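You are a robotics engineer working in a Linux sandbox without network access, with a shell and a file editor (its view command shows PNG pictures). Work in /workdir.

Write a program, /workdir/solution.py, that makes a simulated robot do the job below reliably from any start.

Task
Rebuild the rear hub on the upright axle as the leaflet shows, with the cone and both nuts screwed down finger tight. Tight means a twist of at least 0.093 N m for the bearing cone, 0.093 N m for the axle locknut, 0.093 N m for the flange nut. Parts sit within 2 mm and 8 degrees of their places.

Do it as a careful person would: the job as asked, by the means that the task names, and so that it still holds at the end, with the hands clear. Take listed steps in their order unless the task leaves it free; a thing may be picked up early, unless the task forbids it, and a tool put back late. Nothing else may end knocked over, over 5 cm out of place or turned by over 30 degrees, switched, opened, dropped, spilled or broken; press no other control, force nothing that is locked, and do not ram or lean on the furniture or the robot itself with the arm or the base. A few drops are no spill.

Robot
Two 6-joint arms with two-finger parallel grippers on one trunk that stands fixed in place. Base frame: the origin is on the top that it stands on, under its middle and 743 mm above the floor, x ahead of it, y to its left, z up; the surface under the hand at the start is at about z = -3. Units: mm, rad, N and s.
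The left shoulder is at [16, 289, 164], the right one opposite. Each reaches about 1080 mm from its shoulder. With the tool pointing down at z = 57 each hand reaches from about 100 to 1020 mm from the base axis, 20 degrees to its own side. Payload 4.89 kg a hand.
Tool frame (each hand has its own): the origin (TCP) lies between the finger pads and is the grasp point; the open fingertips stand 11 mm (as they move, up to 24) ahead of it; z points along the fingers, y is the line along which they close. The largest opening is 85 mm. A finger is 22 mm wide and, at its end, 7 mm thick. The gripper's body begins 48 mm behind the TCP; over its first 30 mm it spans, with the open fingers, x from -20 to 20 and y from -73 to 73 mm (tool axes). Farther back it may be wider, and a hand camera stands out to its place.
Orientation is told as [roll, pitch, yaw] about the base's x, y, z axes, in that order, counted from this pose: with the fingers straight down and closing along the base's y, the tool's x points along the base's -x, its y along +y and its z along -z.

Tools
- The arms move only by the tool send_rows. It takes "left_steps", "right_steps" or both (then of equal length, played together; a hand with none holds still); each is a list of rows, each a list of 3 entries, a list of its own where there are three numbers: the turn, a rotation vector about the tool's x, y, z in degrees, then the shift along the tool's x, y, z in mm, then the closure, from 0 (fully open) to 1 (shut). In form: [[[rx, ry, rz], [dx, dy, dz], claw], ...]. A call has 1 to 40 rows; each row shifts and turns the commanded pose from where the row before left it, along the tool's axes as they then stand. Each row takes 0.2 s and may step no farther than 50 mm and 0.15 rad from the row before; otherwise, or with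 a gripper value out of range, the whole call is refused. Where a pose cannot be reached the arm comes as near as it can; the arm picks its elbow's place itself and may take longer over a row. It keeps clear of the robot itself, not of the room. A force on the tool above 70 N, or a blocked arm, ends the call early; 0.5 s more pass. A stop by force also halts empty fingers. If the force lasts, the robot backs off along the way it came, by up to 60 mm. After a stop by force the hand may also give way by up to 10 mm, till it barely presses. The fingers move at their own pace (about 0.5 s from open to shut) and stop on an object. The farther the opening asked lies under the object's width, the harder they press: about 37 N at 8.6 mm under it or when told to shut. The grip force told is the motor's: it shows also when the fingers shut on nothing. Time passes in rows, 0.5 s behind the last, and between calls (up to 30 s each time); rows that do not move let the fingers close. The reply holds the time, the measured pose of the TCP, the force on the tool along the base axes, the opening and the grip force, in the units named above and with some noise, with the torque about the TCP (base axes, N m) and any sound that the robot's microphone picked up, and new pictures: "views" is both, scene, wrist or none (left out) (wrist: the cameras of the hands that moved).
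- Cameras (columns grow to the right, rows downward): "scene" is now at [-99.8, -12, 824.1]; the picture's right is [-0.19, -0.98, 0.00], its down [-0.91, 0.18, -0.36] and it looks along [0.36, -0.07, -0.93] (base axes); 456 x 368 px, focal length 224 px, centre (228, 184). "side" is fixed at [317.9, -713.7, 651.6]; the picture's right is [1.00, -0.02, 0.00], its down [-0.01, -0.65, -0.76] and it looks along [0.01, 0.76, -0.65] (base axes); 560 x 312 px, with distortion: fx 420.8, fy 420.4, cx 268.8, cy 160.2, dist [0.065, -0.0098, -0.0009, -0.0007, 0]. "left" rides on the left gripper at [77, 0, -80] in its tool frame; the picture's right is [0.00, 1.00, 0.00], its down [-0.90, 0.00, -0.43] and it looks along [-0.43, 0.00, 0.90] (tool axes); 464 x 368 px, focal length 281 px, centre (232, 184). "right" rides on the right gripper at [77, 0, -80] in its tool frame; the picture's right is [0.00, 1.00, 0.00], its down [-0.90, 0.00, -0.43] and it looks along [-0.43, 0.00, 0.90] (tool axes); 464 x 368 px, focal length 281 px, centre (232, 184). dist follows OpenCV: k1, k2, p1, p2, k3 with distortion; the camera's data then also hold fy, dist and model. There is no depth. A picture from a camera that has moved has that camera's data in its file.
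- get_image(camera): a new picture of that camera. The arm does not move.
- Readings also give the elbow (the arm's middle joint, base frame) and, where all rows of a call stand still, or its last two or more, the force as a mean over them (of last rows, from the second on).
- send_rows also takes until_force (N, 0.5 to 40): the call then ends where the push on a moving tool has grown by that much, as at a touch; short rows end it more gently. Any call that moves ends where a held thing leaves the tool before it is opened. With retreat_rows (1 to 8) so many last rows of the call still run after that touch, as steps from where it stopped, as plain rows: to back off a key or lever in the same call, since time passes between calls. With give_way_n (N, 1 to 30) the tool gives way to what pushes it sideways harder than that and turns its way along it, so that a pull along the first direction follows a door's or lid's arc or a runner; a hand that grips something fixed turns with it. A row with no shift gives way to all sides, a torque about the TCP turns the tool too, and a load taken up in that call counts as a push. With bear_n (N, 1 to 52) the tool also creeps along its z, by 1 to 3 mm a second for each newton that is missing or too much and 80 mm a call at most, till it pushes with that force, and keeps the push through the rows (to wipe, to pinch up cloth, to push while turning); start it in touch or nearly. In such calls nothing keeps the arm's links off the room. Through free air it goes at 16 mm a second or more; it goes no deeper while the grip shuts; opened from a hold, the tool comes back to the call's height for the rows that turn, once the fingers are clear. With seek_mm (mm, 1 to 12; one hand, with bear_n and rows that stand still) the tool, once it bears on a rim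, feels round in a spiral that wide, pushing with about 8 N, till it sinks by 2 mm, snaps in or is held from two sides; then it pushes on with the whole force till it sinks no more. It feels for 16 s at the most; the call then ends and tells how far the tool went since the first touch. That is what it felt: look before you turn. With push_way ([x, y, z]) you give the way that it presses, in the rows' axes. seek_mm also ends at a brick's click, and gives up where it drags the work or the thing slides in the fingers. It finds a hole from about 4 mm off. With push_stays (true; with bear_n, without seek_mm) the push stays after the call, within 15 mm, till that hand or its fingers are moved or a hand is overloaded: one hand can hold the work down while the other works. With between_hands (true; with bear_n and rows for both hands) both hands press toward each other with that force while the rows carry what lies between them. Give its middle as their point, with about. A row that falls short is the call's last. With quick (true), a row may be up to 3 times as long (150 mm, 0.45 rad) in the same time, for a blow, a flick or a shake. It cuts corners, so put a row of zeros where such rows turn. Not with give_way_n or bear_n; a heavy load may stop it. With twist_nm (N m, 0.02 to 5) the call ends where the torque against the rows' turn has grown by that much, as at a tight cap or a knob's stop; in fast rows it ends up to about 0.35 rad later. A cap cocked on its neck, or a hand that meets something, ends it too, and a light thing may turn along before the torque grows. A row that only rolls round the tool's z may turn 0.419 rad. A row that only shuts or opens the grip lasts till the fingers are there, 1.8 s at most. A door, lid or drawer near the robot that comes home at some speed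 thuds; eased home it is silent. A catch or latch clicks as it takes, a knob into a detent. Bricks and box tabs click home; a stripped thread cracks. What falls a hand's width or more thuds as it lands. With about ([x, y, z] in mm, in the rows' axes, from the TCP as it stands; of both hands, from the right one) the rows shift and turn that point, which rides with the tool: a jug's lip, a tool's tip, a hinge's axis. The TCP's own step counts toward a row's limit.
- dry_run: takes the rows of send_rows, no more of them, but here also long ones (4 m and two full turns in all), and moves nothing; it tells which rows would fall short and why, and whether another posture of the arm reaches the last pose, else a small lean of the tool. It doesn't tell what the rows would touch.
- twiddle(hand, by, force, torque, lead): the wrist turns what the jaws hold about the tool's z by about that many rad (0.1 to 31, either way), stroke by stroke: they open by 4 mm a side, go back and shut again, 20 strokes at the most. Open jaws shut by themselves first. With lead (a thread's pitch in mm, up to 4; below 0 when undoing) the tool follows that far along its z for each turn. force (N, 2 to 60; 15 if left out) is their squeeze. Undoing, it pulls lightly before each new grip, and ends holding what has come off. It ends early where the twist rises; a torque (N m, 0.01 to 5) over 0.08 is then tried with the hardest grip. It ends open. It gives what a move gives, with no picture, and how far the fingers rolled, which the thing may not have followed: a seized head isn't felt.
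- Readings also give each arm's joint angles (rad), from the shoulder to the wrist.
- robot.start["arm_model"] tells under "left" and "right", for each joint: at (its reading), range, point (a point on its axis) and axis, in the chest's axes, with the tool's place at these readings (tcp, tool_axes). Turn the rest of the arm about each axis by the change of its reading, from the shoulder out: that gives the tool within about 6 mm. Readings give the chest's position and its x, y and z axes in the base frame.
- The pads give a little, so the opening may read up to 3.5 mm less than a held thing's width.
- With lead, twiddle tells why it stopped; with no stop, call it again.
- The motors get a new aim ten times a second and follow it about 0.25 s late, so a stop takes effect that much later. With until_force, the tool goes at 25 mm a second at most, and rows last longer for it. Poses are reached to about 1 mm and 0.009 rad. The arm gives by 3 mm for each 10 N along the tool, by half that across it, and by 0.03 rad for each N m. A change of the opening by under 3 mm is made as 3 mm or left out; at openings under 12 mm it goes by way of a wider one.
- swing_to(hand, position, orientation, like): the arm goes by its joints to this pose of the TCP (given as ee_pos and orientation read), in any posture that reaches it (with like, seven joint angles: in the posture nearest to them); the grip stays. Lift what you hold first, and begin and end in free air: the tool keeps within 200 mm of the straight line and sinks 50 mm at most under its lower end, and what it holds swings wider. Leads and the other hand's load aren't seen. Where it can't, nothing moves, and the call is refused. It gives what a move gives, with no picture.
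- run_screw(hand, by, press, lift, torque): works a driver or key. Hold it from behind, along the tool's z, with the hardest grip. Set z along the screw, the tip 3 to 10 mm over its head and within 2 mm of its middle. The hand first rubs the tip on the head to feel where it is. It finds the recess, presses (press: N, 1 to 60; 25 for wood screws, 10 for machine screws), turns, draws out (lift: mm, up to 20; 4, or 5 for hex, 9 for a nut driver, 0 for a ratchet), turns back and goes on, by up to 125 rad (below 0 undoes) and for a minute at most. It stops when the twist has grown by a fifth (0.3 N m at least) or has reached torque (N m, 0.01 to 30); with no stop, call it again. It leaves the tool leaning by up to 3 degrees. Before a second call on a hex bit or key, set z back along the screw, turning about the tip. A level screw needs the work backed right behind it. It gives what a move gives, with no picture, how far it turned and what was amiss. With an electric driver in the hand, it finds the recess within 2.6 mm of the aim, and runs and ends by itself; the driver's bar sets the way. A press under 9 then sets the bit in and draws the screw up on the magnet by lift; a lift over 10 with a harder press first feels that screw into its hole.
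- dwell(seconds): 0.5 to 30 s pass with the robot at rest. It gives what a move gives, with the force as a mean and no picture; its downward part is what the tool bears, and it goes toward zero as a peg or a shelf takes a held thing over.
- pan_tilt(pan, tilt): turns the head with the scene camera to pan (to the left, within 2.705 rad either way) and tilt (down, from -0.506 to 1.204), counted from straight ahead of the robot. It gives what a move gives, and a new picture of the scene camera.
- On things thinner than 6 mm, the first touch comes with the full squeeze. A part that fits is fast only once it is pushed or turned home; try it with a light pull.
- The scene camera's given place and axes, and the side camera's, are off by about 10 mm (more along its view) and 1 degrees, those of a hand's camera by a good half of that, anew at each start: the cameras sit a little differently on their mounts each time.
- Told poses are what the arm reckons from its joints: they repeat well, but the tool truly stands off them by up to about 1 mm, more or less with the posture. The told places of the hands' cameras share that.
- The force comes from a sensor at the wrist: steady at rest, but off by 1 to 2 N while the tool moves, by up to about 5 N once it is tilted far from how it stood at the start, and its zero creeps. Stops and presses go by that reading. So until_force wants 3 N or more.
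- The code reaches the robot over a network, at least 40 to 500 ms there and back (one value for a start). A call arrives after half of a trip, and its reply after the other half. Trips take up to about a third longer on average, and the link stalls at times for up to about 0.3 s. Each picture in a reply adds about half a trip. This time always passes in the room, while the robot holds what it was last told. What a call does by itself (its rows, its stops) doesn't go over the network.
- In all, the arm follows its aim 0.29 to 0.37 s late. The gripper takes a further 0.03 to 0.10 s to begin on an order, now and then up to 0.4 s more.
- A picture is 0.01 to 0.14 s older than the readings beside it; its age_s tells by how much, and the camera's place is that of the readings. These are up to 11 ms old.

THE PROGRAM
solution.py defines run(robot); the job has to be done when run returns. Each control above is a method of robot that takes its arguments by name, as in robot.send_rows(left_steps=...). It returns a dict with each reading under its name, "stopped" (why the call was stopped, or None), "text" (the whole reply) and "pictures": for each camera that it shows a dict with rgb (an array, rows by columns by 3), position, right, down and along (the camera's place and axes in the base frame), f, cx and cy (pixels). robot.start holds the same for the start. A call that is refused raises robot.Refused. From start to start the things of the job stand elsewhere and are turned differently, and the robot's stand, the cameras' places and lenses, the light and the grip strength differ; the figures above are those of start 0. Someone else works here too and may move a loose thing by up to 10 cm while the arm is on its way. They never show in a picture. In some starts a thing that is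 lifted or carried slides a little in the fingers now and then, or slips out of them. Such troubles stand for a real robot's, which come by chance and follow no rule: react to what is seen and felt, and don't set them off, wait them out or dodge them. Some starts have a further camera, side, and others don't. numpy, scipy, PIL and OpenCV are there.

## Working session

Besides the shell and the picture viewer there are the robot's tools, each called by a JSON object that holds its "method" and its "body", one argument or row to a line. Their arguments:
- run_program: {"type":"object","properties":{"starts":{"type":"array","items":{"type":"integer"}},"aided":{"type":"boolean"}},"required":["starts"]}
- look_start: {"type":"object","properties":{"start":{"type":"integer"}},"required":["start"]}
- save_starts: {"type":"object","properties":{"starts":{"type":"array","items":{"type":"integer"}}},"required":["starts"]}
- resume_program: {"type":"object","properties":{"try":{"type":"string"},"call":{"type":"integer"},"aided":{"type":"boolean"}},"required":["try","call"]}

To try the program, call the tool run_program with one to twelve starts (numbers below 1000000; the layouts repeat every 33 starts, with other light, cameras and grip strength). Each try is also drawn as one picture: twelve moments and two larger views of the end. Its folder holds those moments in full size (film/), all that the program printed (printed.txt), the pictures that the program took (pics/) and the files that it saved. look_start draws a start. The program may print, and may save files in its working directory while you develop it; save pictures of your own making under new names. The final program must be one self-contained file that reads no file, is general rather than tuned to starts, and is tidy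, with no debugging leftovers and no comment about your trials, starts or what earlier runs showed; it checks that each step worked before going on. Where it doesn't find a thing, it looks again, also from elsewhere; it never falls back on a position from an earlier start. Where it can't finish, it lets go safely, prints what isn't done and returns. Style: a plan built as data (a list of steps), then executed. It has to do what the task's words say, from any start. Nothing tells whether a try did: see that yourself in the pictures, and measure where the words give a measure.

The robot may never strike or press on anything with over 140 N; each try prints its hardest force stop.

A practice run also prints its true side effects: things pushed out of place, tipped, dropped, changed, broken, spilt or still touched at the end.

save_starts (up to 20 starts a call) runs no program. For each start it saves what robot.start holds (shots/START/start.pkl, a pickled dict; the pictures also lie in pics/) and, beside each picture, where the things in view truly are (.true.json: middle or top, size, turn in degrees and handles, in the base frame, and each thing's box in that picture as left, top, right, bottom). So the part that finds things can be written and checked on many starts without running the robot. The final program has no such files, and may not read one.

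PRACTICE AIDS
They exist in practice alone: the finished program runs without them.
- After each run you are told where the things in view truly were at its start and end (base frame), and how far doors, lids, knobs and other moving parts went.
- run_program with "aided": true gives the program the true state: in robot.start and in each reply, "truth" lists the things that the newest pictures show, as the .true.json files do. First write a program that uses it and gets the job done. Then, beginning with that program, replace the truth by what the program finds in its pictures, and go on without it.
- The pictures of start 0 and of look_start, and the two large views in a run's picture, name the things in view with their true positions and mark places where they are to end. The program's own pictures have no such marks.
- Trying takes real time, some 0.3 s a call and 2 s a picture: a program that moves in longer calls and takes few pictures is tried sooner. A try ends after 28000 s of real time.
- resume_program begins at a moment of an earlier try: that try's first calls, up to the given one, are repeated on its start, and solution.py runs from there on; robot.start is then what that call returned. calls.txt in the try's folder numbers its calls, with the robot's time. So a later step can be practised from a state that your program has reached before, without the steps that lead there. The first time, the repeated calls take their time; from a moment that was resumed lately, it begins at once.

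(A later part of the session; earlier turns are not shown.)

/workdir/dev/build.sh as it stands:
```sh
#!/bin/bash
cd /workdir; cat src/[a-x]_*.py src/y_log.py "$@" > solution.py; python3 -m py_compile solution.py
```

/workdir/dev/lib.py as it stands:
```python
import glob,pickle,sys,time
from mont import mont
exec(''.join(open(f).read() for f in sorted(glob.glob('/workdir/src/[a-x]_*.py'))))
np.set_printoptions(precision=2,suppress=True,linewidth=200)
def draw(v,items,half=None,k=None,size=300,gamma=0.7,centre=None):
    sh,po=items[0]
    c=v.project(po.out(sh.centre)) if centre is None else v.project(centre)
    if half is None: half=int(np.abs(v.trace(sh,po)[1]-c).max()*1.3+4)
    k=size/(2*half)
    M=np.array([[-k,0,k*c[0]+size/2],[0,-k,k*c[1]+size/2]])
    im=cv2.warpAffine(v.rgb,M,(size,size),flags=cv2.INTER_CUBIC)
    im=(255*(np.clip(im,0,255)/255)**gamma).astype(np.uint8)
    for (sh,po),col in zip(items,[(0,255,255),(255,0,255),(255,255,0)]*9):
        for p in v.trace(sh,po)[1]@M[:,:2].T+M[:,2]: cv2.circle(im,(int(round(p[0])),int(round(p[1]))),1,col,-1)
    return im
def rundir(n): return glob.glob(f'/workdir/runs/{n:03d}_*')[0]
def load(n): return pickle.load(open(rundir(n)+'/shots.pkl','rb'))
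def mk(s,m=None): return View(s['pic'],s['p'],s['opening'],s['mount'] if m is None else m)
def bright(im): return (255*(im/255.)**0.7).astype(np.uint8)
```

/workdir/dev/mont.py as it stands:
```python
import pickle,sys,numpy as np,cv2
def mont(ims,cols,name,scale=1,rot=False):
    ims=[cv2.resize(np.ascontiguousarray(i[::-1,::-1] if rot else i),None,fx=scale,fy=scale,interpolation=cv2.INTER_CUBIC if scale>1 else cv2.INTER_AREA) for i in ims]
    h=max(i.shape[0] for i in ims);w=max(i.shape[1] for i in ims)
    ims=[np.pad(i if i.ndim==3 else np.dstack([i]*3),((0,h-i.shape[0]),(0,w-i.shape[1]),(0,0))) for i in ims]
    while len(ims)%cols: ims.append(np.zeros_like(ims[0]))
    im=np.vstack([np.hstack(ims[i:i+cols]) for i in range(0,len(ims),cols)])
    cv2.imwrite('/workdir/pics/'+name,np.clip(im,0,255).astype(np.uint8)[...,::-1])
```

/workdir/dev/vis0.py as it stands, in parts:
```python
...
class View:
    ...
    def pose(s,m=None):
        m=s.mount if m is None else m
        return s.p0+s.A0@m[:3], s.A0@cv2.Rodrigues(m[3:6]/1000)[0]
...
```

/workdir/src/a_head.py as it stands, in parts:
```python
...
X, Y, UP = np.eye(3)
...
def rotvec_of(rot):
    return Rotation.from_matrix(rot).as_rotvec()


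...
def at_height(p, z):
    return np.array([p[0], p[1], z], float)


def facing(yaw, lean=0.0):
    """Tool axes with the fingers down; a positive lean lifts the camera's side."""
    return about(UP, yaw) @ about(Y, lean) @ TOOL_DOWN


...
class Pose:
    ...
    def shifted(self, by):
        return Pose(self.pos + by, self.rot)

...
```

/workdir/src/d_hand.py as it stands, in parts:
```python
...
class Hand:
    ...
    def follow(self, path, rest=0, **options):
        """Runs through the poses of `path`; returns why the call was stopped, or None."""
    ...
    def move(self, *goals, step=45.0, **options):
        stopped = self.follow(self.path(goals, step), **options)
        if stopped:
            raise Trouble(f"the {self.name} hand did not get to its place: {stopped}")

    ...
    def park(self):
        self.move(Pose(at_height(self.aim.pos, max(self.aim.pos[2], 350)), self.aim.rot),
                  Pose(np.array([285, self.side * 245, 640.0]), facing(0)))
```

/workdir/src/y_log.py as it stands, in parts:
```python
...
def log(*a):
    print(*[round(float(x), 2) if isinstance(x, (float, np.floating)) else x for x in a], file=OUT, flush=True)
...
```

```bash
cd /workdir; cut -c1-150 runs/011_start4/log.txt; for s in 5 21; do grep -v "#" runs/011_start$s/log.txt | cut -c1-150; done
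```

```text
   # -1 l 0.0 [681.7 347.6 257.7] F [-0.1 -0.1 -0.3] Tz 0.0 o 85.3 0.1
   # 0 r 0.0 [ 618.7 -245.   341.5] F [ 0.1 -0.1  0.2] Tz 0.0 o 85.3 0.1
   # 1 r 4.2 [ 284.6 -245.3  640.1] F [-0.2  0.8  0.3] Tz -0.01 o 85.3 0.1
   # 2 l 5.7 [681.7 347.6 349.7] F [-1.1 -0.4 -0.4] Tz 0.01 o 85.3 0.0
   # 3 l 10.5 [230.3 149.7 329.9] F [ 0.  -0.5  0.1] Tz 0.01 o 85.3 0.2
   # 4 l 14.5 [325.2 274.6 240. ] F [-1.  -0.2  0.3] Tz 0.01 o 85.3 0.0
   # 5 l 20.4 [325.2 274.5 240.3] F [-0.6  0.3  0.1] Tz 0.0 o 85.3 0.1
   # 6 l 24.0 [325.2 274.3 240. ] F [-1.3 -0.4  0.5] Tz 0.01 o 85.3 0.0
mount [ 1.9   0.95 -8.65 -5.33  9.79  3.75] [329.96 286.5    0.77] -1.39 0.91
   # 7 l 31.4 [319.9  65.8 230.3] F [-0.8  0.   0. ] Tz -0.01 o 85.3 0.0
   # 8 l 36.4 [319.8  65.8 230.6] F [-1.  -0.3  0.4] Tz 0.0 o 85.3 0.0
   # 9 l 39.7 [319.8  65.7 230.4] F [-0.2  0.1  0.4] Tz 0.0 o 85.3 0.0
axle [318.46  67.34 192.24] [-1.2   1.2  -0.54] 0.79 0.08
===== lower dust seal
CHECKPOINT 0 9
   # 10 dry True [278.33 219.73  63.77] 0.0
chose 0.0 0.21 0.21
   # 11 l 43.5 [278.3 194.5  63.9] F [-0.8  0.1  0.2] Tz 0.01 o 85.3 0.2
   # 12 l 45.2 [278.3 243.5  64.5] F [-0.4  0.2 -0.3] Tz 0.0 o 85.3 0.1
part [278.38 219.58   9.75] [ 0.05 -0.15  0.98] 0.66
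   # 13 dry True [276.08 211.77  30.36] 73.61
chose 73.61 0.2 0.2
   # 14 l 52.3 [276.1 211.6  46.1] F [-0.2 -0.8  0.4] Tz 0.0 o 41.1 0.1
   # 15 l 54.0 [276.2 211.7  29.9] F [ 0.6 -0.4 -0.3] Tz 0.08 o 41.1 0.0
   # 16 l 56.0 [276.1 211.7  29.9] F [ 0.3 -0.6  0. ] Tz 0.06 o 29.9 40.5
held [ 2.99  0.01 21.55] 29.9
   # 17 l 57.6 [275.9 211.7  45. ] F [ 1.2 -0.8 -0.7] Tz 0.08 o 29.9 40.0
   # 18 dry True [310.26  67.32  53.38] -0.0
chose -0.0 1.62 1.62
   # 19 l 63.3 [310.7  67.  232. ] F [0.6 0.9 1.3] Tz -0.04 o 29.9 40.1
in hand [-0.13 -0.01  0.  ] 0.61
axle again [ 0.34 -0.18  0.  ] 0.74
   # 20 l 65.4 [310.6  67.2 215.2] F [0.3 0.3 1.2] Tz 0.0 o 29.9 39.5
err [ 0.29 -0.09  2.8 ]
   # 21 l 67.8 [310.5  67.2 206.5] F [0.8 0.4 1. ] Tz 0.01 o 29.9 40.6
enter False [ 0.19 -0.09 -5.9 ]
   # 22 l 74.8 [309.4  66.9  90.1] F [-0.4 -0.7 -0.3] Tz 0.09 o 29.9 40.4 stopped in row 32 (left hand): the force on the tool changed by as much as w
down True [-0.83 -0.38 36.73]
   # 23 l 85.5 [311.   66.7  59. ] F [ 0.7 -0.2  1.6] Tz 0.04 o 29.9 40.5 the left tool went since the first touch: [1.4, -0.3, -3.7] stopped in row 2
sought [ 1.01 -0.53  5.73]
   # 24 l 86.7 [311.   66.7  59. ] F [ 1.5 -1.2  0.5] Tz 0.07 o 29.9 40.2
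   # 25 l 88.1 [311.   66.7  58.9] F [ 0.5 -0.1  0.9] Tz 0.04 o 36.9 0.1
   # 26 l 89.5 [311.   66.7  58.9] F [0.6 0.  0.9] Tz 0.03 o 52.8 0.1
   # 27 l 92.1 [310.1  67.  234.6] F [ 0.8 -0.6  1.1] Tz 0.06 o 52.8 0.1
   T dust seal [ 0.54 -0.34 49.76] 1 -165.0 [47.76 52.76]
   T axle stand [  0.54  -0.34 101.76] 0 -90.0 [  0.76 202.76]
===== lower ball cage
CHECKPOINT 1 27
   # 28 dry True [279.93 285.71  64.97] -0.0
chose -0.0 0.31 0.31
   # 29 l 96.4 [279.6 260.9  65. ] F [-0.5 -0.1  0.1] Tz 0.02 o 85.3 0.2
   # 30 l 98.1 [279.5 310.6  64.8] F [-0.7  0.1 -0.2] Tz 0.0 o 85.3 0.2
part [280.38 285.74   9.11] [0.46 0.02 0.34] 0.47
   # 31 dry True [284.24 278.67  30.25] 118.61
chose 118.61 0.36 0.36
   # 32 l 106.9 [284.5 279.4  47.3] F [ 0.  -0.5 -0.8] Tz -0.01 o 37.2 0.1
   # 33 l 108.7 [284.4 279.1  30. ] F [-0.3 -0.6 -0.4] Tz -0.03 o 37.2 0.0
   # 34 l 110.1 [284.5 279.1  30. ] F [-0.3 -0.7 -0.5] Tz -0.05 o 25.5 40.0
held [ 3.6   0.42 22.01] 25.5
   # 35 l 111.7 [284.4 279.   44.8] F [-0.6 -0.9 -1.3] Tz -0.1 o 25.5 40.3
   # 36 dry True [310.67  67.3   62.13] 0.0
chose 0.0 0.76 0.76
   # 37 l 119.2 [310.6  67.8 233.4] F [0.4 0.1 0.3] Tz 0.01 o 25.5 40.6
in hand [-0.46 -0.31 -0.  ] 0.44
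axle again [ 1.23 -0.49  0.  ] 0.78
   # 38 l 121.2 [310.3  68.  216.2] F [ 0.6 -0.5  1.1] Tz 0.08 o 25.5 40.1
err [-0.35  0.68  3.08]
   # 39 l 123.7 [310.2  67.9 208.1] F [ 0.9 -0.2  1.2] Tz 0.04 o 25.5 40.1
enter False [-0.45  0.58 -5.02]
   # 40 l 131.7 [308.7  67.5  69.5] F [-0.1 -0.3  1.7] Tz -0.03 o 25.5 39.8 stopped in row 37 (left hand): the force on the tool changed by as much as
down True [-1.95  0.14  7.38]
   # 41 l 132.9 [308.7  67.8  69.7] F [0.2 0.4 1. ] Tz -0.02 o 25.5 40.3
   # 42 l 134.3 [308.7  67.8  69.6] F [0.5 0.3 1. ] Tz 0.01 o 33.5 0.0
   # 43 l 135.7 [308.7  67.8  69.6] F [0.2 0.2 1.4] Tz 0.02 o 49.7 0.0
   # 44 l 138.2 [308.9  67.4 234.8] F [0.2 0.  0.3] Tz 0.03 o 49.7 0.1
   T ball cage [ 0.54 -0.34 55.76] 0 150.0 [52.76 58.76]
   T dust seal [ 0.54 -0.34 49.76] 0 -165.0 [47.76 52.76]
   T axle stand [  0.54  -0.34 101.76] 0 -90.0 [  0.76 202.76]
===== hub shell
CHECKPOINT 2 44
   # 45 dry True [350. 349. 131.] 0.0
chose 0.0 0.2 0.2
   # 46 l 142.9 [351.  324.  131.8] F [-1.1  0.2  0.3] Tz 0.02 o 85.3 0.1
   # 47 l 144.5 [351.1 373.6 131.7] F [-0.6 -0.1  0.3] Tz 0.02 o 85.3 0.1
part [350.25 349.1    2.33] [0.25 0.1  1.33] 0.53
   # 48 dry True [350.25 349.1   97.26] -0.0
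chose -0.0 0.2 0.2
   # 49 l 147.9 [350.9 348.6 116.7] F [-0.6  0.  -0.2] Tz 0.0 o 30.4 0.1
   # 50 l 149.8 [350.8 348.7  98.2] F [-0.7  0.2  0.5] Tz 0.01 o 30.4 0.0
   # 51 l 151.1 [350.8 348.7  98.3] F [-0.7  0.   0.8] Tz 0.03 o 18.7 32.2
held [ 0.38  0.34 95.97] 18.7
   # 52 l 152.8 [350.8 348.6 112.9] F [-0.7 -0.3 -1.5] Tz 0.02 o 18.7 32.0
   # 53 l 157.5 [319.4  66.9 308.8] F [-1.  -0.4 -1.6] Tz 0.01 o 18.7 32.3
in hand [ 0.28 -0.12  0.  ] 0.46
axle again [-0.37  1.45  0.  ] 0.05
   # 54 l 159.6 [319.4  66.9 291.8] F [-0.9 -0.1 -1.3] Tz 0.0 o 18.7 32.4
err [ 0.36 -0.44  3.59]
   # 55 l 162.0 [319.4  66.9 283.9] F [-1.   0.1 -1.2] Tz 0.03 o 18.7 31.9
enter False [ 0.36 -0.44 -4.31]
   # 56 l 170.2 [318.7  67.2 145.6] F [-1.2  0.6  1. ] Tz 0.03 o 18.7 32.5 stopped in row 38 (left hand): the force on the tool changed by as much as 
down True [-0.14 -0.14 12.39]
   # 57 l 176.3 [318.   67.3 145.6] F [ 1.5  0.2 -1.1] Tz 0.03 o 18.5 31.1 the left tool went since the first touch: [-0.7, 0.1, 0.0] stopped in row 2
sought [-0.84 -0.04 12.39]
   # 58 l 177.5 [318.   67.3 145.6] F [ 0.7  0.6 -0.7] Tz 0.03 o 18.5 30.9
   # 59 l 179.0 [318.   67.3 145.6] F [-0.4  0.1  0.5] Tz 0.02 o 26.0 0.1
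   # 60 l 180.3 [318.   67.3 145.6] F [-0.2  0.2  0.4] Tz 0.03 o 43.2 0.0
   # 61 l 182.4 [318.   67.2 234.4] F [-0.7 -0.1 -0.3] Tz 0.0 o 43.2 0.2
   T hub shell [ 0.54 -0.34 91.76] 1 151.0 [ 51.76 132.76]
   T ball cage [ 0.54 -0.34 55.76] 0 151.0 [51.76 58.76]
   T dust seal [ 0.54 -0.34 49.76] 1 -165.0 [46.76 52.76]
   T axle stand [  0.54  -0.34 101.76] 0 -90.0 [  0.76 202.76]
===== wide shim
CHECKPOINT 3 61
   # 62 dry True [281.67 357.69  60.57] 0.0
chose 0.0 0.37 0.37
   # 63 l 187.5 [281.1 332.7  61.2] F [-0.5  0.1  0.4] Tz 0.02 o 85.3 0.1
   # 64 l 189.2 [281.  382.1  61.1] F [-0.1 -0.4 -0.2] Tz 0.01 o 85.3 0.2
part [281.75 357.88  10.3 ] [0.08 0.19 1.53] 0.72
   # 65 dry True [288.97 353.48  29.84] 148.61
chose 148.61 0.17 0.17
   # 66 l 198.1 [288.7 352.9 117.2] F [-0.9 -0.6 -1.5] Tz -0.07 o 49.1 0.0
   # 67 l 199.9 [288.8 353.3  43.8] F [-0.9 -0.5 -0.6] Tz -0.08 o 49.1 0.0
   # 68 l 201.6 [289.  353.5  30.5] F [-1.4 -0.7 -1.2] Tz -0.07 o 49.1 0.0
   # 69 l 203.6 [289.  353.5  30.4] F [-1.6 -0.7 -1.1] Tz -0.09 o 36.9 40.0
held [ 2.81 -0.03 21.63] 36.9
   # 70 l 205.3 [288.9 353.3  45.5] F [-1.1 -0.5 -1.6] Tz -0.09 o 36.9 39.9
none [inf inf inf inf inf inf inf inf inf inf inf inf inf inf inf inf inf inf inf inf inf inf inf inf]
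mount [-4.7  -1.53  4.67 -6.09 -1.48  0.37] [340.19 149.95   6.88] -11.3 0.89
axle [296.94 -60.12 198.3 ] [ 0.21  1.29 -0.57] 0.8 0.05
===== lower dust seal
CHECKPOINT 0 9
chose 0.0 0.0 0.0
part [278.4   93.16  15.81] [0.56 0.1  0.94] 0.58
chose 33.7 0.16 0.16
held [ 3.41  0.16 21.59] 30.0
chose -75.0 1.54 1.54
in hand [-0.63 -0.09 -0.  ] 0.62
axle again [ 0.26 -1.02  0.  ] 0.74
err [ 0.56 -0.17  2.7 ]
enter False [ 0.46 -0.37 -5.4 ]
down True [ 0.34  0.52 39.55]
sought [ 0.23 -0.45  2.17]
   T dust seal [ 1.06  0.12 47.7 ] 2 150.0 [44.7 50.7]
   T axle stand [  0.06   0.12 102.7 ] 0 -100.0 [  1.7 202.7]
===== lower ball cage
CHECKPOINT 1 27
chose 0.0 0.08 0.08
part [291.64 157.66  15.41] [ 0.87 -0.12  0.53] 0.45
chose 48.7 0.23 0.23
held [ 3.96 -0.59 22.31] 25.5
chose -75.0 0.79 0.79
in hand [-0.28  0.25 -0.  ] 0.41
axle again [ 0.4  -1.45  0.  ] 0.72
err [-0.48 -0.    3.52]
enter False [-0.38 -0.1  -5.08]
down True [ 0.03  0.96 27.74]
sought [-0.95 -1.69  2.45]
   T ball cage [-0.94 -1.88 55.7 ] 0 135.0 [52.7 59.7]
   T dust seal [ 0.06 -1.88 46.7 ] 3 150.0 [43.7 50.7]
   T axle stand [ -0.94  -1.88 102.7 ] 0 -100.0 [  1.7 202.7]
===== hub shell
CHECKPOINT 2 45
chose -0.0 0.0 0.0
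part [395.5  200.01   9.27] [-1.5   0.01  1.27] 0.52
chose -0.0 0.0 0.0
held [ 1.52 -1.72 94.71] 18.8
in hand [ 0.11 -0.53 -0.  ] 0.38
axle again [-1.71 -1.64  0.  ] 0.17
err [1.59 0.53 0.68]
enter False [ 1.89  0.43 -7.02]
down True [  1.99   0.23 114.78]
sought [ 0.9  -0.15 38.68]
   T hub shell [-0.94 -1.88 88.7 ] 0 -89.0 [ 48.7 129.7]
   T ball cage [-0.94 -1.88 55.7 ] 0 135.0 [52.7 59.7]
   T dust seal [ 0.06 -1.88 46.7 ] 1 150.0 [43.7 49.7]
   T axle stand [ -0.94  -1.88 102.7 ] 0 -100.0 [  1.7 202.7]
===== wide shim
CHECKPOINT 3 62
chose 0.0 0.17 0.17
part [304.97 228.3   16.16] [ 0.09 -0.08  1.28] 0.63
chose 78.7 0.1 0.1
held [ 3.27  1.17 20.68] 36.8
none [inf inf inf inf inf inf inf inf inf inf inf inf inf inf inf inf inf inf inf inf inf inf inf inf]
mount [-1.99  6.96  8.4   5.87 13.7  -2.89] [324.7  138.72  -0.11] -6.86 0.89
axle [295.11 -69.91 192.01] [-0.1   0.67  0.12] 0.78 0.1
===== lower dust seal
CHECKPOINT 0 9
chose -0.0 0.0 0.0
part [267.34  76.35   9.22] [ 0.41 -0.83  1.33] 0.63
chose 68.14 0.1 0.1
held [ 2.69  0.06 22.46] 30.0
chose -15.0 0.94 0.94
in hand [-0.62 -0.09  0.  ] 0.6
axle again [0.4  0.05 0.  ] 0.76
err [ 0.32 -0.1   3.49]
enter False [ 0.42 -0.1  -4.91]
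down True [-0.38  0.2  35.99]
sought [-0.58  0.35  1.93]
   T dust seal [-0.11 -0.09 46.99] 2 -180.0 [43.99 49.99]
   T axle stand [ -0.11  -0.09 101.99] 0 -97.0 [  0.99 201.99]
===== lower ball cage
CHECKPOINT 1 27
chose 0.0 0.07 0.07
part [275.95 142.2    8.41] [ 1.12 -0.51  0.52] 0.5
chose 38.14 0.24 0.24
held [ 3.06 -0.48 22.49] 26.4
chose -30.0 0.73 0.73
in hand [-0.19  0.11 -0.  ] 0.46
axle again [-0.68  0.53  0.  ] 0.64
err [0.38 0.63 3.03]
enter False [ 0.68  0.33 -5.37]
down True [0.18 0.13 3.53]
   T ball cage [-0.11 -0.09 54.99] 0 -165.0 [51.99 58.99]
   T dust seal [-0.11 -0.09 45.99] 3 -179.0 [42.99 49.99]
   T axle stand [ -0.11  -0.09 101.99] 0 -97.0 [  0.99 201.99]
===== hub shell
CHECKPOINT 2 44
chose 0.0 0.0 0.0
part [376.26 192.18   2.26] [-0.74  0.18  1.26] 0.55
chose 0.0 0.0 0.0
held [ 0.98 -0.22 95.24] 18.8
in hand [ 0.47 -0.24  0.  ] 0.52
axle again [1.63 0.93 0.  ] 0.06
err [-0.26  0.1   2.96]
enter False [-0.56  0.3  -4.74]
down True [-1.17  0.8  12.66]
sought [-1.08  0.91 12.95]
   T hub shell [-0.11 -0.09 87.99] 0 -94.0 [ 47.99 127.99]
   T dust seal [-0.11 -0.09 45.99] 1 -180.0 [42.99 48.99]
   T axle stand [ -0.11  -0.09 101.99] 0 -97.0 [  0.99 201.99]
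===== wide shim
CHECKPOINT 3 61
chose -0.0 0.19 0.19
part [283.91 213.63   9.42] [ 0.49 -0.56  1.52] 0.7
chose 83.14 0.07 0.07
held [ 2.38  0.09 21.15] 36.8
none [inf inf inf inf inf inf inf inf inf inf inf inf inf inf inf inf inf inf inf inf inf inf inf inf]
```

```bash
cd /workdir/dev && grep "# 23 \|# 57 " ../runs/011_start4/log.txt; cat >> lib.py <<'E'

def shots(run,st): return pickle.load(open(f'/workdir/runs/{run:03d}_start{st}/shots.pkl','rb'))
E
cat > t9.py <<'E'
from lib import *
ims=[]
for st in (4,21):
    S=shots(11,st)
    for tag in ('lower dust seal','lower ball cage'):
        s=[x for x in S if x['tag']==tag]
        ims+=[bright(x['pic']['rgb'])[150:368,100:364] for x in s[-3:-1]]
mont(ims,4,'f1.png',1.7,True)
E
python3 t9.py
```

```text
   # 23 l 85.5 [311.   66.7  59. ] F [ 0.7 -0.2  1.6] Tz 0.04 o 29.9 40.5 the left tool went since the first touch: [1.4, -0.3, -3.7] stopped in row 2 (left hand): it sank and bears again, or is held from two sides; the commanded pose is now the measured one
   # 57 l 176.3 [318.   67.3 145.6] F [ 1.5  0.2 -1.1] Tz 0.03 o 18.5 31.1 the left tool went since the first touch: [-0.7, 0.1, 0.0] stopped in row 2 (left hand): it sank and bears again, or is held from two sides; the commanded pose is now the measured one
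```

View /workdir/pics/f1.png

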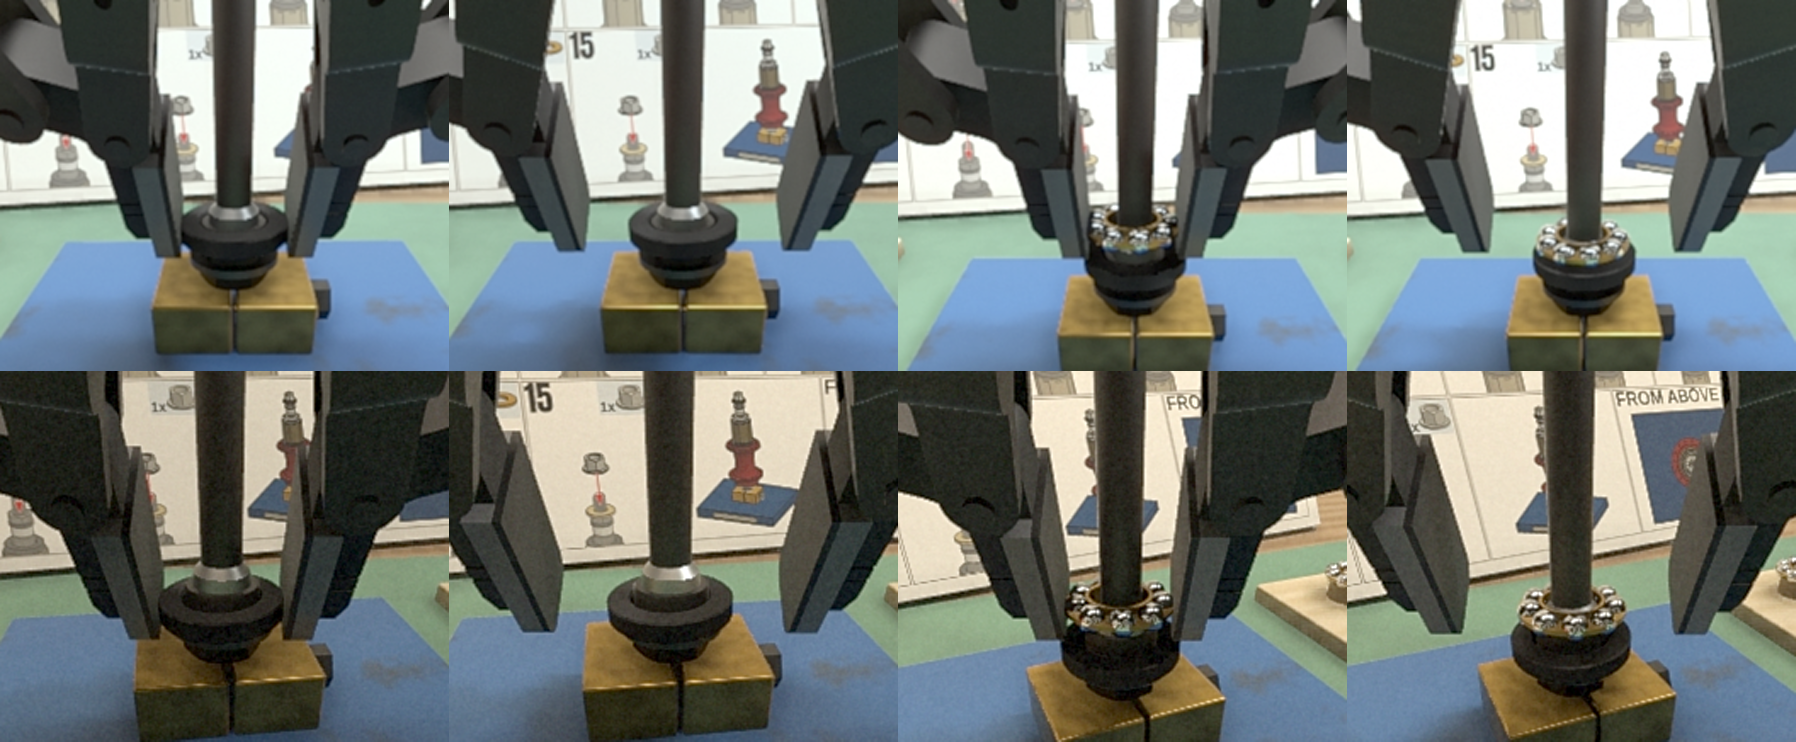

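View /workdir/runs/011_start4/film.png

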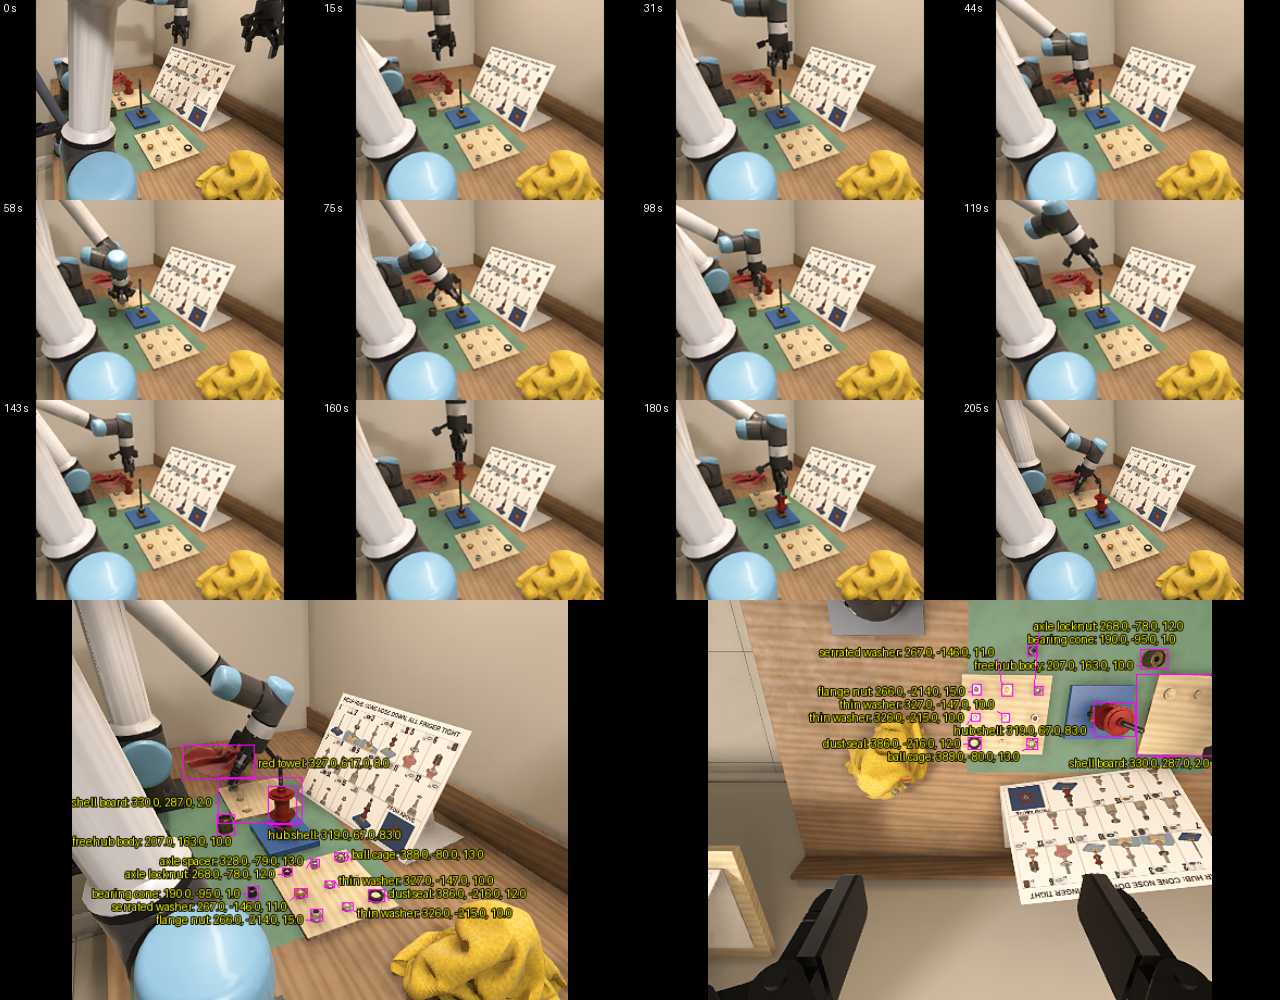

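```bash
cd /workdir && sed -n '/lower ball cage/,/wide shim/p' runs/011_start5/log.txt | cut -c1-330; cat > dev/e4.py <<'E'

def run(robot):
    h=Hand(robot,'right'); Hand(robot,'left').park()
    g=Pose(np.array([290,-20,240.]),facing(0))
    h.move(Pose(at_height(h.aim.pos,350),h.aim.rot),g.shifted(UP*100),g,rest=2)
    def rep(t): log(t,(h.aim.pos-g.pos),h.pose.pos-g.pos,rotvec_of(h.pose.rot@g.rot.T)*1000)
    for i in range(3): h.follow([],rest=2); rep('rest')
    for ax in (X,Y):
        for d in (.25,.5,.75,1,1.25,1,.75,.5,.25,0,-.25,-.5,0):
            h.follow([g.shifted(ax*d)],rest=1); rep('plain')
    for ax in (X,Y):
        for d in (.25,.5,.75,1,.75,.5,.25,0,-.25,0):
            h.move(g.shifted(ax*d+UP*8),g.shifted(ax*d),step=6,rest=1); rep('hop')
    for ax in (X,Y):
        for d in (.25,.5,.75,1,.75,.5,.25,0,-.25,0):
            h.move(g.shifted(ax*d+[4,4,8]),g.shifted(ax*d),step=6,rest=1); rep('side')
E
dev/build.sh dev/e4.py
```

```text
===== lower ball cage
CHECKPOINT 1 27
   # 28 dry True [290.77 157.78  71.08] 0.0
chose 0.0 0.08 0.08
   # 29 l 97.8 [289.7 132.8  71.5] F [ 0.2 -0.3  0.2] Tz 0.02 o 85.2 0.1
   # 30 l 99.5 [290.3 182.8  71.5] F [ 0.5  0.  -0.1] Tz -0.01 o 85.2 0.1
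part [291.64 157.66  15.41] [ 0.87 -0.12  0.53] 0.45
   # 31 dry True [286.33 151.62  36.54] 48.7
chose 48.7 0.23 0.23
   # 32 l 105.8 [285.8 152.1  53.9] F [0.6 0.1 0.4] Tz 0.05 o 37.5 0.1
   # 33 l 107.6 [286.2 152.2  36.7] F [0.3 0.6 0.8] Tz 0.01 o 37.5 0.1
   # 34 l 109.6 [286.1 152.2  36.7] F [0.2 0.5 0.8] Tz -0.01 o 25.5 21.4
held [ 3.96 -0.59 22.31] 25.5
   # 35 l 111.3 [285.7 152.3  51.8] F [ 0.8  0.  -0.7] Tz 0.03 o 25.5 20.9
   # 36 dry True [294.91 -52.63  68.59] -75.0
chose -75.0 0.79 0.79
   # 37 l 119.1 [294.3 -52.5 239.6] F [-1.   2.  -0.4] Tz 0.04 o 25.5 21.2
in hand [-0.28  0.25 -0.  ] 0.41
axle again [ 0.4  -1.45  0.  ] 0.72
   # 38 l 121.1 [294.4 -52.6 223.1] F [ 0.1  1.5 -0.1] Tz -0.01 o 25.5 21.7
err [-0.48 -0.    3.52]
   # 39 l 123.6 [294.5 -52.7 214.5] F [-0.6  1.5  0. ] Tz 0.05 o 25.5 21.1
enter False [-0.38 -0.1  -5.08]
   # 40 l 130.7 [294.9 -51.6  96.3] F [-0.3  2.7 -1.2] Tz -0.01 o 25.5 21.8 stopped in row 32 (left hand): the force on the tool changed by as much as was asked; the commanded pose now lies on the row's line, as far along as the tool got
down True [ 0.03  0.96 27.74]
   # 41 l 149.9 [293.7 -54.   70.9] F [-8.  -3.7  8.6] Tz -0.01 o 25.5 22.2 the left tool went since the first touch: [-0.9, -2.4, -1.1]
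sought [-0.95 -1.69  2.45]
   # 42 l 151.1 [293.8 -54.   70.9] F [-8.1 -3.7  8.6] Tz -0.01 o 25.5 21.3
   # 43 l 153.2 [293.6 -54.   71.1] F [-0.5  1.   0.3] Tz 0.03 o 34.0 0.1
   # 44 l 154.8 [293.6 -54.   71. ] F [-0.4  0.9  0. ] Tz 0.03 o 50.0 0.0
   # 45 l 157.3 [295.  -54.  237.7] F [-0.1  1.4 -0.6] Tz -0.01 o 50.0 0.0
   T ball cage [-0.94 -1.88 55.7 ] 0 135.0 [52.7 59.7]
   T dust seal [ 0.06 -1.88 46.7 ] 3 150.0 [43.7 50.7]
   T axle stand [ -0.94  -1.88 102.7 ] 0 -100.0 [  1.7 202.7]
===== hub shell
CHECKPOINT 2 45
   # 46 dry True [397. 200. 138.] -0.0
chose -0.0 0.0 0.0
   # 47 l 163.1 [397.9 176.2 137.3] F [0.  0.2 0.5] Tz 0.01 o 84.8 0.0
   # 48 l 164.8 [397.8 225.9 137.6] F [ 0.2 -0.9 -0.6] Tz -0.01 o 84.8 0.1
part [395.5  200.01   9.27] [-1.5   0.01  1.27] 0.52
   # 49 dry True [395.5  200.01 104.2 ] -0.0
chose -0.0 0.0 0.0
   # 50 l 168.2 [396.2 201.  123.2] F [ 0.6 -0.3  0.4] Tz 0.0 o 30.5 0.0
   # 51 l 170.1 [396.5 201.1 104. ] F [-0.3 -0.3  0.3] Tz 0.01 o 30.5 0.0
   # 52 l 171.5 [396.5 201.1 104. ] F [-0.2 -0.1  0.4] Tz 0.0 o 18.8 17.4
held [ 1.52 -1.72 94.71] 18.8
   # 53 l 173.2 [395.9 201.1 119.5] F [-0.4  0.  -1.9] Tz -0.02 o 18.8 17.0
   # 54 l 178.1 [299.1 -61.  310.5] F [ 0.3  0.2 -1.5] Tz 0.0 o 18.8 16.8
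in hand [ 0.11 -0.53 -0.  ] 0.38
axle again [-1.71 -1.64  0.  ] 0.17
   # 55 l 180.2 [299.2 -61.1 293.7] F [-0.1 -0.1 -1.8] Tz 0.02 o 18.8 17.4
err [1.59 0.53 0.68]
   # 56 l 182.7 [299.5 -61.2 286. ] F [ 0.  -0.7 -1.9] Tz 0.02 o 18.8 17.7
enter False [ 1.89  0.43 -7.02]
   # 57 l 185.5 [299.6 -61.4 252.8] F [-0.3  0.2 -2.3] Tz -0.02 o 18.8 17.4 stopped in row 11 (left hand): the force on the tool changed by as much as was asked; the commanded pose now lies on the row's line, as far along as the tool got
down True [  1.99   0.23 114.78]
   # 58 l 198.3 [298.7 -61.4 176.7] F [-2.7 -2.4 -0.4] Tz 0.01 o 18.5 16.6
sought [ 0.9  -0.15 38.68]
   # 59 l 199.6 [298.7 -61.4 176.6] F [-2.7 -2.5  0.1] Tz 0.01 o 18.5 16.2
   # 60 l 201.1 [299.5 -60.6 176.4] F [ 0.2  0.2 -0.3] Tz 0.02 o 26.0 0.0
   # 61 l 202.4 [299.5 -60.6 176.3] F [ 0.5  0.3 -0.2] Tz 0.02 o 42.0 0.0
   # 62 l 204.3 [299.3 -60.6 240.1] F [ 0.1 -0.7 -0.8] Tz -0.02 o 42.0 0.0
   T hub shell [-0.94 -1.88 88.7 ] 0 -89.0 [ 48.7 129.7]
   T ball cage [-0.94 -1.88 55.7 ] 0 135.0 [52.7 59.7]
   T dust seal [ 0.06 -1.88 46.7 ] 1 150.0 [43.7 49.7]
   T axle stand [ -0.94  -1.88 102.7 ] 0 -100.0 [  1.7 202.7]
===== wide shim
```

{"method": "run_program", "body": {
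  "starts": [4,5],
  "aided": true
}}

```text
start 4: the program ran to its end; ended at 131 s after 71 calls; force stops 0; side effects: none; picture: runs/012_start4/film.png
truly, at the start (base frame, mm): hub shell middle [350.0, 349.0, 41.0], turned 159.0 degrees; freehub body middle [207.0, 163.0, 10.0], turned -105.0 degrees; wide shim middle [281.0, 358.0, 10.0], turned -91.0 degrees; ball cage middle [280.0, 286.0, 13.0], turned -91.0 degrees; dust seal middle [278.0, 220.0, 12.0], turned -91.0 degrees; ball cage middle [388.0, -80.0, 13.0], turned -91.0 degrees; dust seal middle [386.0, -216.0, 12.0], turned -91.0 degrees; axle spacer middle [328.0, -79.0, 13.0], turned -91.0 degrees; thin washer middle [327.0, -147.0, 10.0], turned -91.0 degrees; thin washer middle [326.0, -215.0, 10.0], turned -91.0 degrees; serrated washer middle [267.0, -146.0, 11.0], turned -91.0 degrees; bearing cone middle [190.0, -95.0, 1.0], turned -164.0 degrees; axle locknut middle [268.0, -78.0, 12.0], turned -91.0 degrees; flange nut middle [266.0, -214.0, 15.0], turned -91.0 degrees; hub leaflet middle [570.0, 73.0, 125.0], turned -82.0 degrees; club jersey middle [430.0, -423.0, 28.0], its own corners (two of the hem, then the upper outer ends) [[350.0, -418.0, -6.0], [426.0, -400.0, -6.0], [446.0, -522.0, -7.0], [370.0, -350.0, -5.0]], the middle of its top edge [522.0, -476.0, -6.0], 17% lying open
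truly, at the end (base frame, mm): hub shell middle [350.0, 349.0, 41.0], turned 159.0 degrees; freehub body middle [207.0, 163.0, 10.0], turned -105.0 degrees; wide shim middle [281.0, 358.0, 10.0], turned -91.0 degrees; ball cage middle [280.0, 286.0, 13.0], turned -91.0 degrees; dust seal middle [278.0, 220.0, 12.0], turned -91.0 degrees; ball cage middle [388.0, -80.0, 13.0], turned -91.0 degrees; dust seal middle [386.0, -216.0, 12.0], turned -91.0 degrees; axle spacer middle [328.0, -79.0, 13.0], turned -91.0 degrees; thin washer middle [327.0, -147.0, 10.0], turned -91.0 degrees; thin washer middle [326.0, -215.0, 10.0], turned -91.0 degrees; serrated washer middle [267.0, -146.0, 11.0], turned -91.0 degrees; bearing cone middle [190.0, -95.0, 1.0], turned -164.0 degrees; axle locknut middle [268.0, -78.0, 12.0], turned -91.0 degrees; flange nut middle [266.0, -214.0, 15.0], turned -91.0 degrees; axle stand middle [319.0, 67.0, 93.0], turned -90.0 degrees; nut board middle [327.0, -147.0, 2.0], turned -91.0 degrees

start 5: the program ran to its end; ended at 131 s after 71 calls; force stops 0; side effects: none; picture: runs/012_start5/film.png
truly, at the start (base frame, mm): hub shell middle [397.0, 200.0, 48.0], turned -101.0 degrees; freehub body middle [163.0, 106.0, 17.0], turned 68.0 degrees; wide shim middle [305.0, 228.0, 17.0], turned -101.0 degrees; ball cage middle [291.0, 157.0, 19.0], turned -101.0 degrees; dust seal middle [279.0, 93.0, 19.0], turned -101.0 degrees; ball cage middle [336.0, -203.0, 19.0], turned -99.0 degrees; dust seal middle [315.0, -337.0, 19.0], turned -99.0 degrees; axle spacer middle [277.0, -193.0, 20.0], turned -99.0 degrees; thin washer middle [266.0, -260.0, 17.0], turned -99.0 degrees; thin washer middle [256.0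, -328.0, 17.0], turned -99.0 degrees; serrated washer middle [207.0, -251.0, 17.0], turned -99.0 degrees; bearing cone middle [160.0, -133.0, 8.0], turned 121.0 degrees; axle locknut middle [218.0, -184.0, 19.0], turned -99.0 degrees; flange nut middle [197.0, -318.0, 22.0], turned -99.0 degrees; hub leaflet middle [565.0, -63.0, 132.0], turned -97.0 degrees; nut board middle [266.0, -260.0, 9.0], turned -99.0 degrees
truly, at the end (base frame, mm): hub shell middle [397.0, 200.0, 48.0], turned -101.0 degrees; freehub body middle [163.0, 106.0, 17.0], turned 68.0 degrees; wide shim middle [305.0, 228.0, 17.0], turned -101.0 degrees; ball cage middle [291.0, 157.0, 19.0], turned -101.0 degrees; dust seal middle [279.0, 93.0, 19.0], turned -101.0 degrees; ball cage middle [336.0, -203.0, 19.0], turned -99.0 degrees; dust seal middle [315.0, -337.0, 19.0], turned -99.0 degrees; axle spacer middle [277.0, -193.0, 20.0], turned -99.0 degrees; thin washer middle [266.0, -260.0, 17.0], turned -99.0 degrees; thin washer middle [256.0, -328.0, 17.0], turned -99.0 degrees; serrated washer middle [207.0, -251.0, 17.0], turned -99.0 degrees; bearing cone middle [160.0, -133.0, 8.0], turned 121.0 degrees; axle locknut middle [218.0, -184.0, 19.0], turned -99.0 degrees; flange nut middle [197.0, -318.0, 22.0], turned -99.0 degrees; axle stand middle [297.0, -60.0, 100.0], turned -100.0 degrees; shell board middle [341.0, 150.0, 9.0], turned -101.0 degrees
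```

```bash
cd /workdir && paste <(grep -v "#" runs/012_start4/log.txt) <(grep -v "#" runs/012_start5/log.txt | cut -d']' -f2-)
```

```text
rest [0. 0. 0.] [-0.6 -0.4  0. ] [0. 2. 0.]	 [-0.6  0.   0.8] [-0. -2. -3.]
rest [0. 0. 0.] [-0.6 -0.4  0. ] [0. 2. 0.]	 [-0.6  0.   0.8] [-0. -2. -3.]
rest [0. 0. 0.] [-0.6 -0.4  0. ] [0. 2. 0.]	 [-0.6  0.   0.8] [-0. -2. -3.]
plain [0.25 0.   0.  ] [-0.6 -0.4  0. ] [0. 2. 0.]	 [0.7 0.  0.7] [ 0.  0. -3.]
plain [0.5 0.  0. ] [ 0.2 -1.   0.2] [0. 2. 0.]	 [0.7 0.  0.7] [-0. -2. -3.]
plain [0.75 0.   0.  ] [ 0.2 -1.   0.2] [0. 2. 0.]	 [0.7 0.  0.8] [-0. -2. -3.]
plain [1. 0. 0.] [ 0.2 -1.   0.2] [0. 2. 0.]	 [0.7 0.  0.7] [-0. -2. -3.]
plain [1.25 0.   0.  ] [ 0.2 -1.   0.2] [0. 2. 0.]	 [0.7 0.  0.7] [-0. -2. -3.]
plain [1. 0. 0.] [ 0.2 -1.   0.2] [0. 2. 0.]	 [0.7 0.  0.8] [-0. -2. -3.]
plain [0.75 0.   0.  ] [ 0.2 -1.   0.2] [0. 2. 0.]	 [0.7 0.  0.7] [-0. -2. -3.]
plain [0.5 0.  0. ] [ 0.2 -1.   0.2] [0. 2. 0.]	 [0.7 0.  0.7] [-0. -2. -3.]
plain [0.25 0.   0.  ] [ 0.2 -1.   0.2] [0. 2. 0.]	 [0.7 0.  0.8] [-0. -2. -3.]
plain [0. 0. 0.] [-0.4 -0.5 -0.2] [0. 0. 0.]	 [0.7 0.  0.7] [-0. -2. -3.]
plain [-0.25  0.    0.  ] [-0.3 -0.5 -0.2] [0. 0. 0.]	 [0.7 0.  0.8] [-0. -2. -3.]
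plain [-0.5  0.   0. ] [-0.3 -0.5 -0.2] [0. 2. 0.]	 [-0.7  0.1  0.7] [-0. -2. -3.]
plain [0. 0. 0.] [-0.3 -0.5 -0.2] [0. 2. 0.]	 [ 0.6 -0.2  0.7] [ 0.  0. -3.]
plain [0.   0.25 0.  ] [-0.3 -0.5 -0.2] [0. 2. 0.]	 [ 0.4 -0.2  0.7] [-0. -2. -3.]
plain [0.  0.5 0. ] [-0.3 -0.5 -0.2] [0. 0. 0.]	 [ 0.4 -0.2  0.7] [-0. -2. -3.]
plain [0.   0.75 0.  ] [-0.3 -0.5 -0.2] [0. 0. 0.]	 [0.  0.8 0.7] [-0. -2. -3.]
plain [0. 1. 0.] [0.1 0.3 0.1] [0. 2. 0.]	 [0.  0.8 0.7] [-0. -2. -3.]
plain [0.   1.25 0.  ] [0.1 0.3 0.1] [0. 0. 0.]	 [0.  0.8 0.7] [-0. -2. -3.]
plain [0. 1. 0.] [0.1 0.3 0.1] [0. 0. 0.]	 [0.  0.8 0.7] [-0. -2. -3.]
plain [0.   0.75 0.  ] [0.1 0.3 0.1] [0. 0. 0.]	 [0.  0.7 0.7] [-0. -2. -3.]
plain [0.  0.5 0. ] [0.1 0.3 0.1] [0. 2. 0.]	 [0.  0.8 0.7] [-0. -2. -3.]
plain [0.   0.25 0.  ] [-0.3 -0.5 -0.1] [0. 2. 0.]	 [0.  0.8 0.7] [-0. -2. -3.]
plain [0. 0. 0.] [-0.3 -0.5 -0.1] [0. 2. 0.]	 [ 0.5 -0.1  0.6] [-0. -2. -3.]
plain [ 0.   -0.25  0.  ] [-0.3 -0.5 -0.1] [0. 2. 0.]	 [ 0.5 -0.1  0.6] [-0. -2. -3.]
plain [ 0.  -0.5  0. ] [-0.3 -0.5 -0.1] [0. 2. 0.]	 [ 0.5 -0.1  0.6] [-0. -2. -3.]
plain [0. 0. 0.] [-0.3 -0.5 -0.1] [0. 2. 0.]	 [ 0.5 -0.1  0.6] [-0. -2. -3.]
hop [0.25 0.   0.  ] [-0.3 -0.4 -0.1] [0. 2. 0.]	 [0.4 0.  0.5] [ 0.  0. -3.]
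hop [0.5 0.  0. ] [ 0.5 -0.8  0.5] [0. 2. 0.]	 [0.4 0.  0.7] [-0. -2. -3.]
hop [0.75 0.   0.  ] [ 0.7 -0.4  0.2] [0. 2. 0.]	 [0.9 0.4 0.6] [-0. -2. -3.]
hop [1. 0. 0.] [ 0.7 -0.4  0.5] [0. 2. 0.]	 [0.7 0.3 0.8] [-0. -2. -3.]
hop [0.75 0.   0.  ] [ 0.6 -0.4  0.2] [0. 2. 0.]	 [0.6 0.2 0.6] [-0. -2. -3.]
hop [0.5 0.  0. ] [ 0.6 -0.4  0.7] [0. 2. 0.]	 [0.5 0.2 0.6] [-0. -2. -3.]
hop [0.25 0.   0.  ] [ 0.5 -0.4  0.4] [0. 2. 0.]	 [0.4 0.2 0.4] [-0. -2. -3.]
hop [0. 0. 0.] [-0.5  0.  -0.1] [0. 2. 0.]	 [0.4 0.3 0.7] [-0. -2. -3.]
hop [-0.25  0.    0.  ] [-0.7 -0.7  0.2] [0. 2. 0.]	 [0.2 0.2 0.5] [-0. -2. -3.]
hop [0. 0. 0.] [-0.7 -0.6  0.4] [0. 2. 0.]	 [0.1 0.1 0.5] [-0. -2. -3.]
hop [0.   0.25 0.  ] [-0.3  0.2  0.2] [0. 2. 0.]	 [0.  0.1 0.7] [-0. -2. -3.]
hop [0.  0.5 0. ] [-0.3  0.2  0. ] [0. 2. 0.]	 [0.2 0.9 0.6] [-0. -2. -3.]
hop [0.   0.75 0.  ] [-0.4  0.2  0.4] [0. 0. 0.]	 [0.2 0.9 0.3] [-0. -2. -3.]
hop [0. 1. 0.] [0.  1.1 0. ] [0. 2. 0.]	 [0.2 1.  0.5] [-0. -2. -3.]
hop [0.   0.75 0.  ] [-0.3  0.6 -0.1] [0. 2. 0.]	 [0.2 1.  0.6] [-0. -2. -3.]
hop [0.  0.5 0. ] [-0.4  0.6  0.3] [0. 2. 0.]	 [0.1 1.1 0.4] [-0. -2. -3.]
hop [0.   0.25 0.  ] [-0.3  0.   0.3] [0. 2. 0.]	 [0.6 0.5 0.6] [-0. -2. -3.]
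hop [0. 0. 0.] [-0.4  0.   0.6] [0. 2. 0.]	 [0.5 0.5 0.7] [-0. -2. -3.]
hop [ 0.   -0.25  0.  ] [-0.2 -0.5  0. ] [0. 2. 0.]	 [0.2 0.3 0.6] [-0. -2. -3.]
hop [0. 0. 0.] [-0.2 -0.4 -0.1] [0. 2. 0.]	 [0.2 0.4 0.8] [-0. -2. -3.]
side [0.25 0.   0.  ] [ 0.2 -0.8  0.1] [0. 2. 0.]	 [0.4 0.6 0.7] [-0. -2. -3.]
side [0.5 0.  0. ] [ 0.3 -0.2  0.1] [0. 0. 0.]	 [0.4 0.4 0.6] [-0. -2. -3.]
side [0.75 0.   0.  ] [ 0.9 -0.8  0.3] [0. 0. 0.]	 [0.6 0.6 0.9] [-0. -2. -3.]
side [1. 0. 0.] [ 0.9 -0.6 -0.1] [0. 0. 0.]	 [ 1.7 -0.2  0.5] [-0. -2. -3.]
side [0.75 0.   0.  ] [0.9 0.2 0.3] [0. 0. 0.]	 [0.8 0.1 0.3] [-0. -2. -3.]
side [0.5 0.  0. ] [0.5 0.  0.1] [0. 0. 0.]	 [0.4 0.  0.3] [-0. -2. -3.]
side [0.25 0.   0.  ] [ 0.4 -0.3  0.5] [0. 0. 0.]	 [0.1 0.5 0.6] [-0. -2. -3.]
side [0. 0. 0.] [-0.7 -0.5  0. ] [0. 0. 0.]	 [-0.1  0.4  0.7] [-0. -2. -3.]
side [-0.25  0.    0.  ] [-0.5 -0.4  0.1] [0. 0. 0.]	 [-0.1  0.4  0.7] [-0. -2. -3.]
side [0. 0. 0.] [-0.5 -0.5 -0.2] [0. 0. 0.]	 [0.  0.5 0.8] [-0. -2. -3.]
side [0.   0.25 0.  ] [-0.3 -0.7  0.2] [0. 0. 0.]	 [0.1 0.7 0.7] [-0. -2. -3.]
side [0.  0.5 0. ] [-0.5  0.5  0.3] [0. 0. 0.]	 [0.2 0.7 0.8] [-0. -2. -3.]
side [0.   0.75 0.  ] [-0.2  0.3  0.4] [0. 0. 0.]	 [0.3 0.8 0.6] [-0. -2. -3.]
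side [0. 1. 0.] [-0.3  0.4 -0.2] [0. 0. 0.]	 [-0.1  1.4  0.5] [-0. -2. -3.]
side [0.   0.75 0.  ] [0.5 0.4 0. ] [0. 0. 0.]	 [0.5 0.6 0.4] [-0. -2. -3.]
side [0.  0.5 0. ] [-0.5  0.2  0.4] [0. 0. 0.]	 [0.1 0.6 0.3] [-0. -2. -3.]
side [0.   0.25 0.  ] [-0.3 -0.2 -0.3] [0. 0. 0.]	 [-0.2  0.7  0.5] [-0. -2. -3.]
side [0. 0. 0.] [ 0.2 -0.4  0.5] [0. 0. 0.]	 [ 0.3 -0.1  0.2] [-0. -2. -3.]
side [ 0.   -0.25  0.  ] [ 0.2 -0.9  0.3] [0. 2. 0.]	 [ 0.5 -0.2  0.7] [-0. -2. -3.]
side [0. 0. 0.] [ 0.1 -0.6  0.2] [0. 0. 0.]	 [-0.1  0.5  0.7] [-0. -2. -3.]
```

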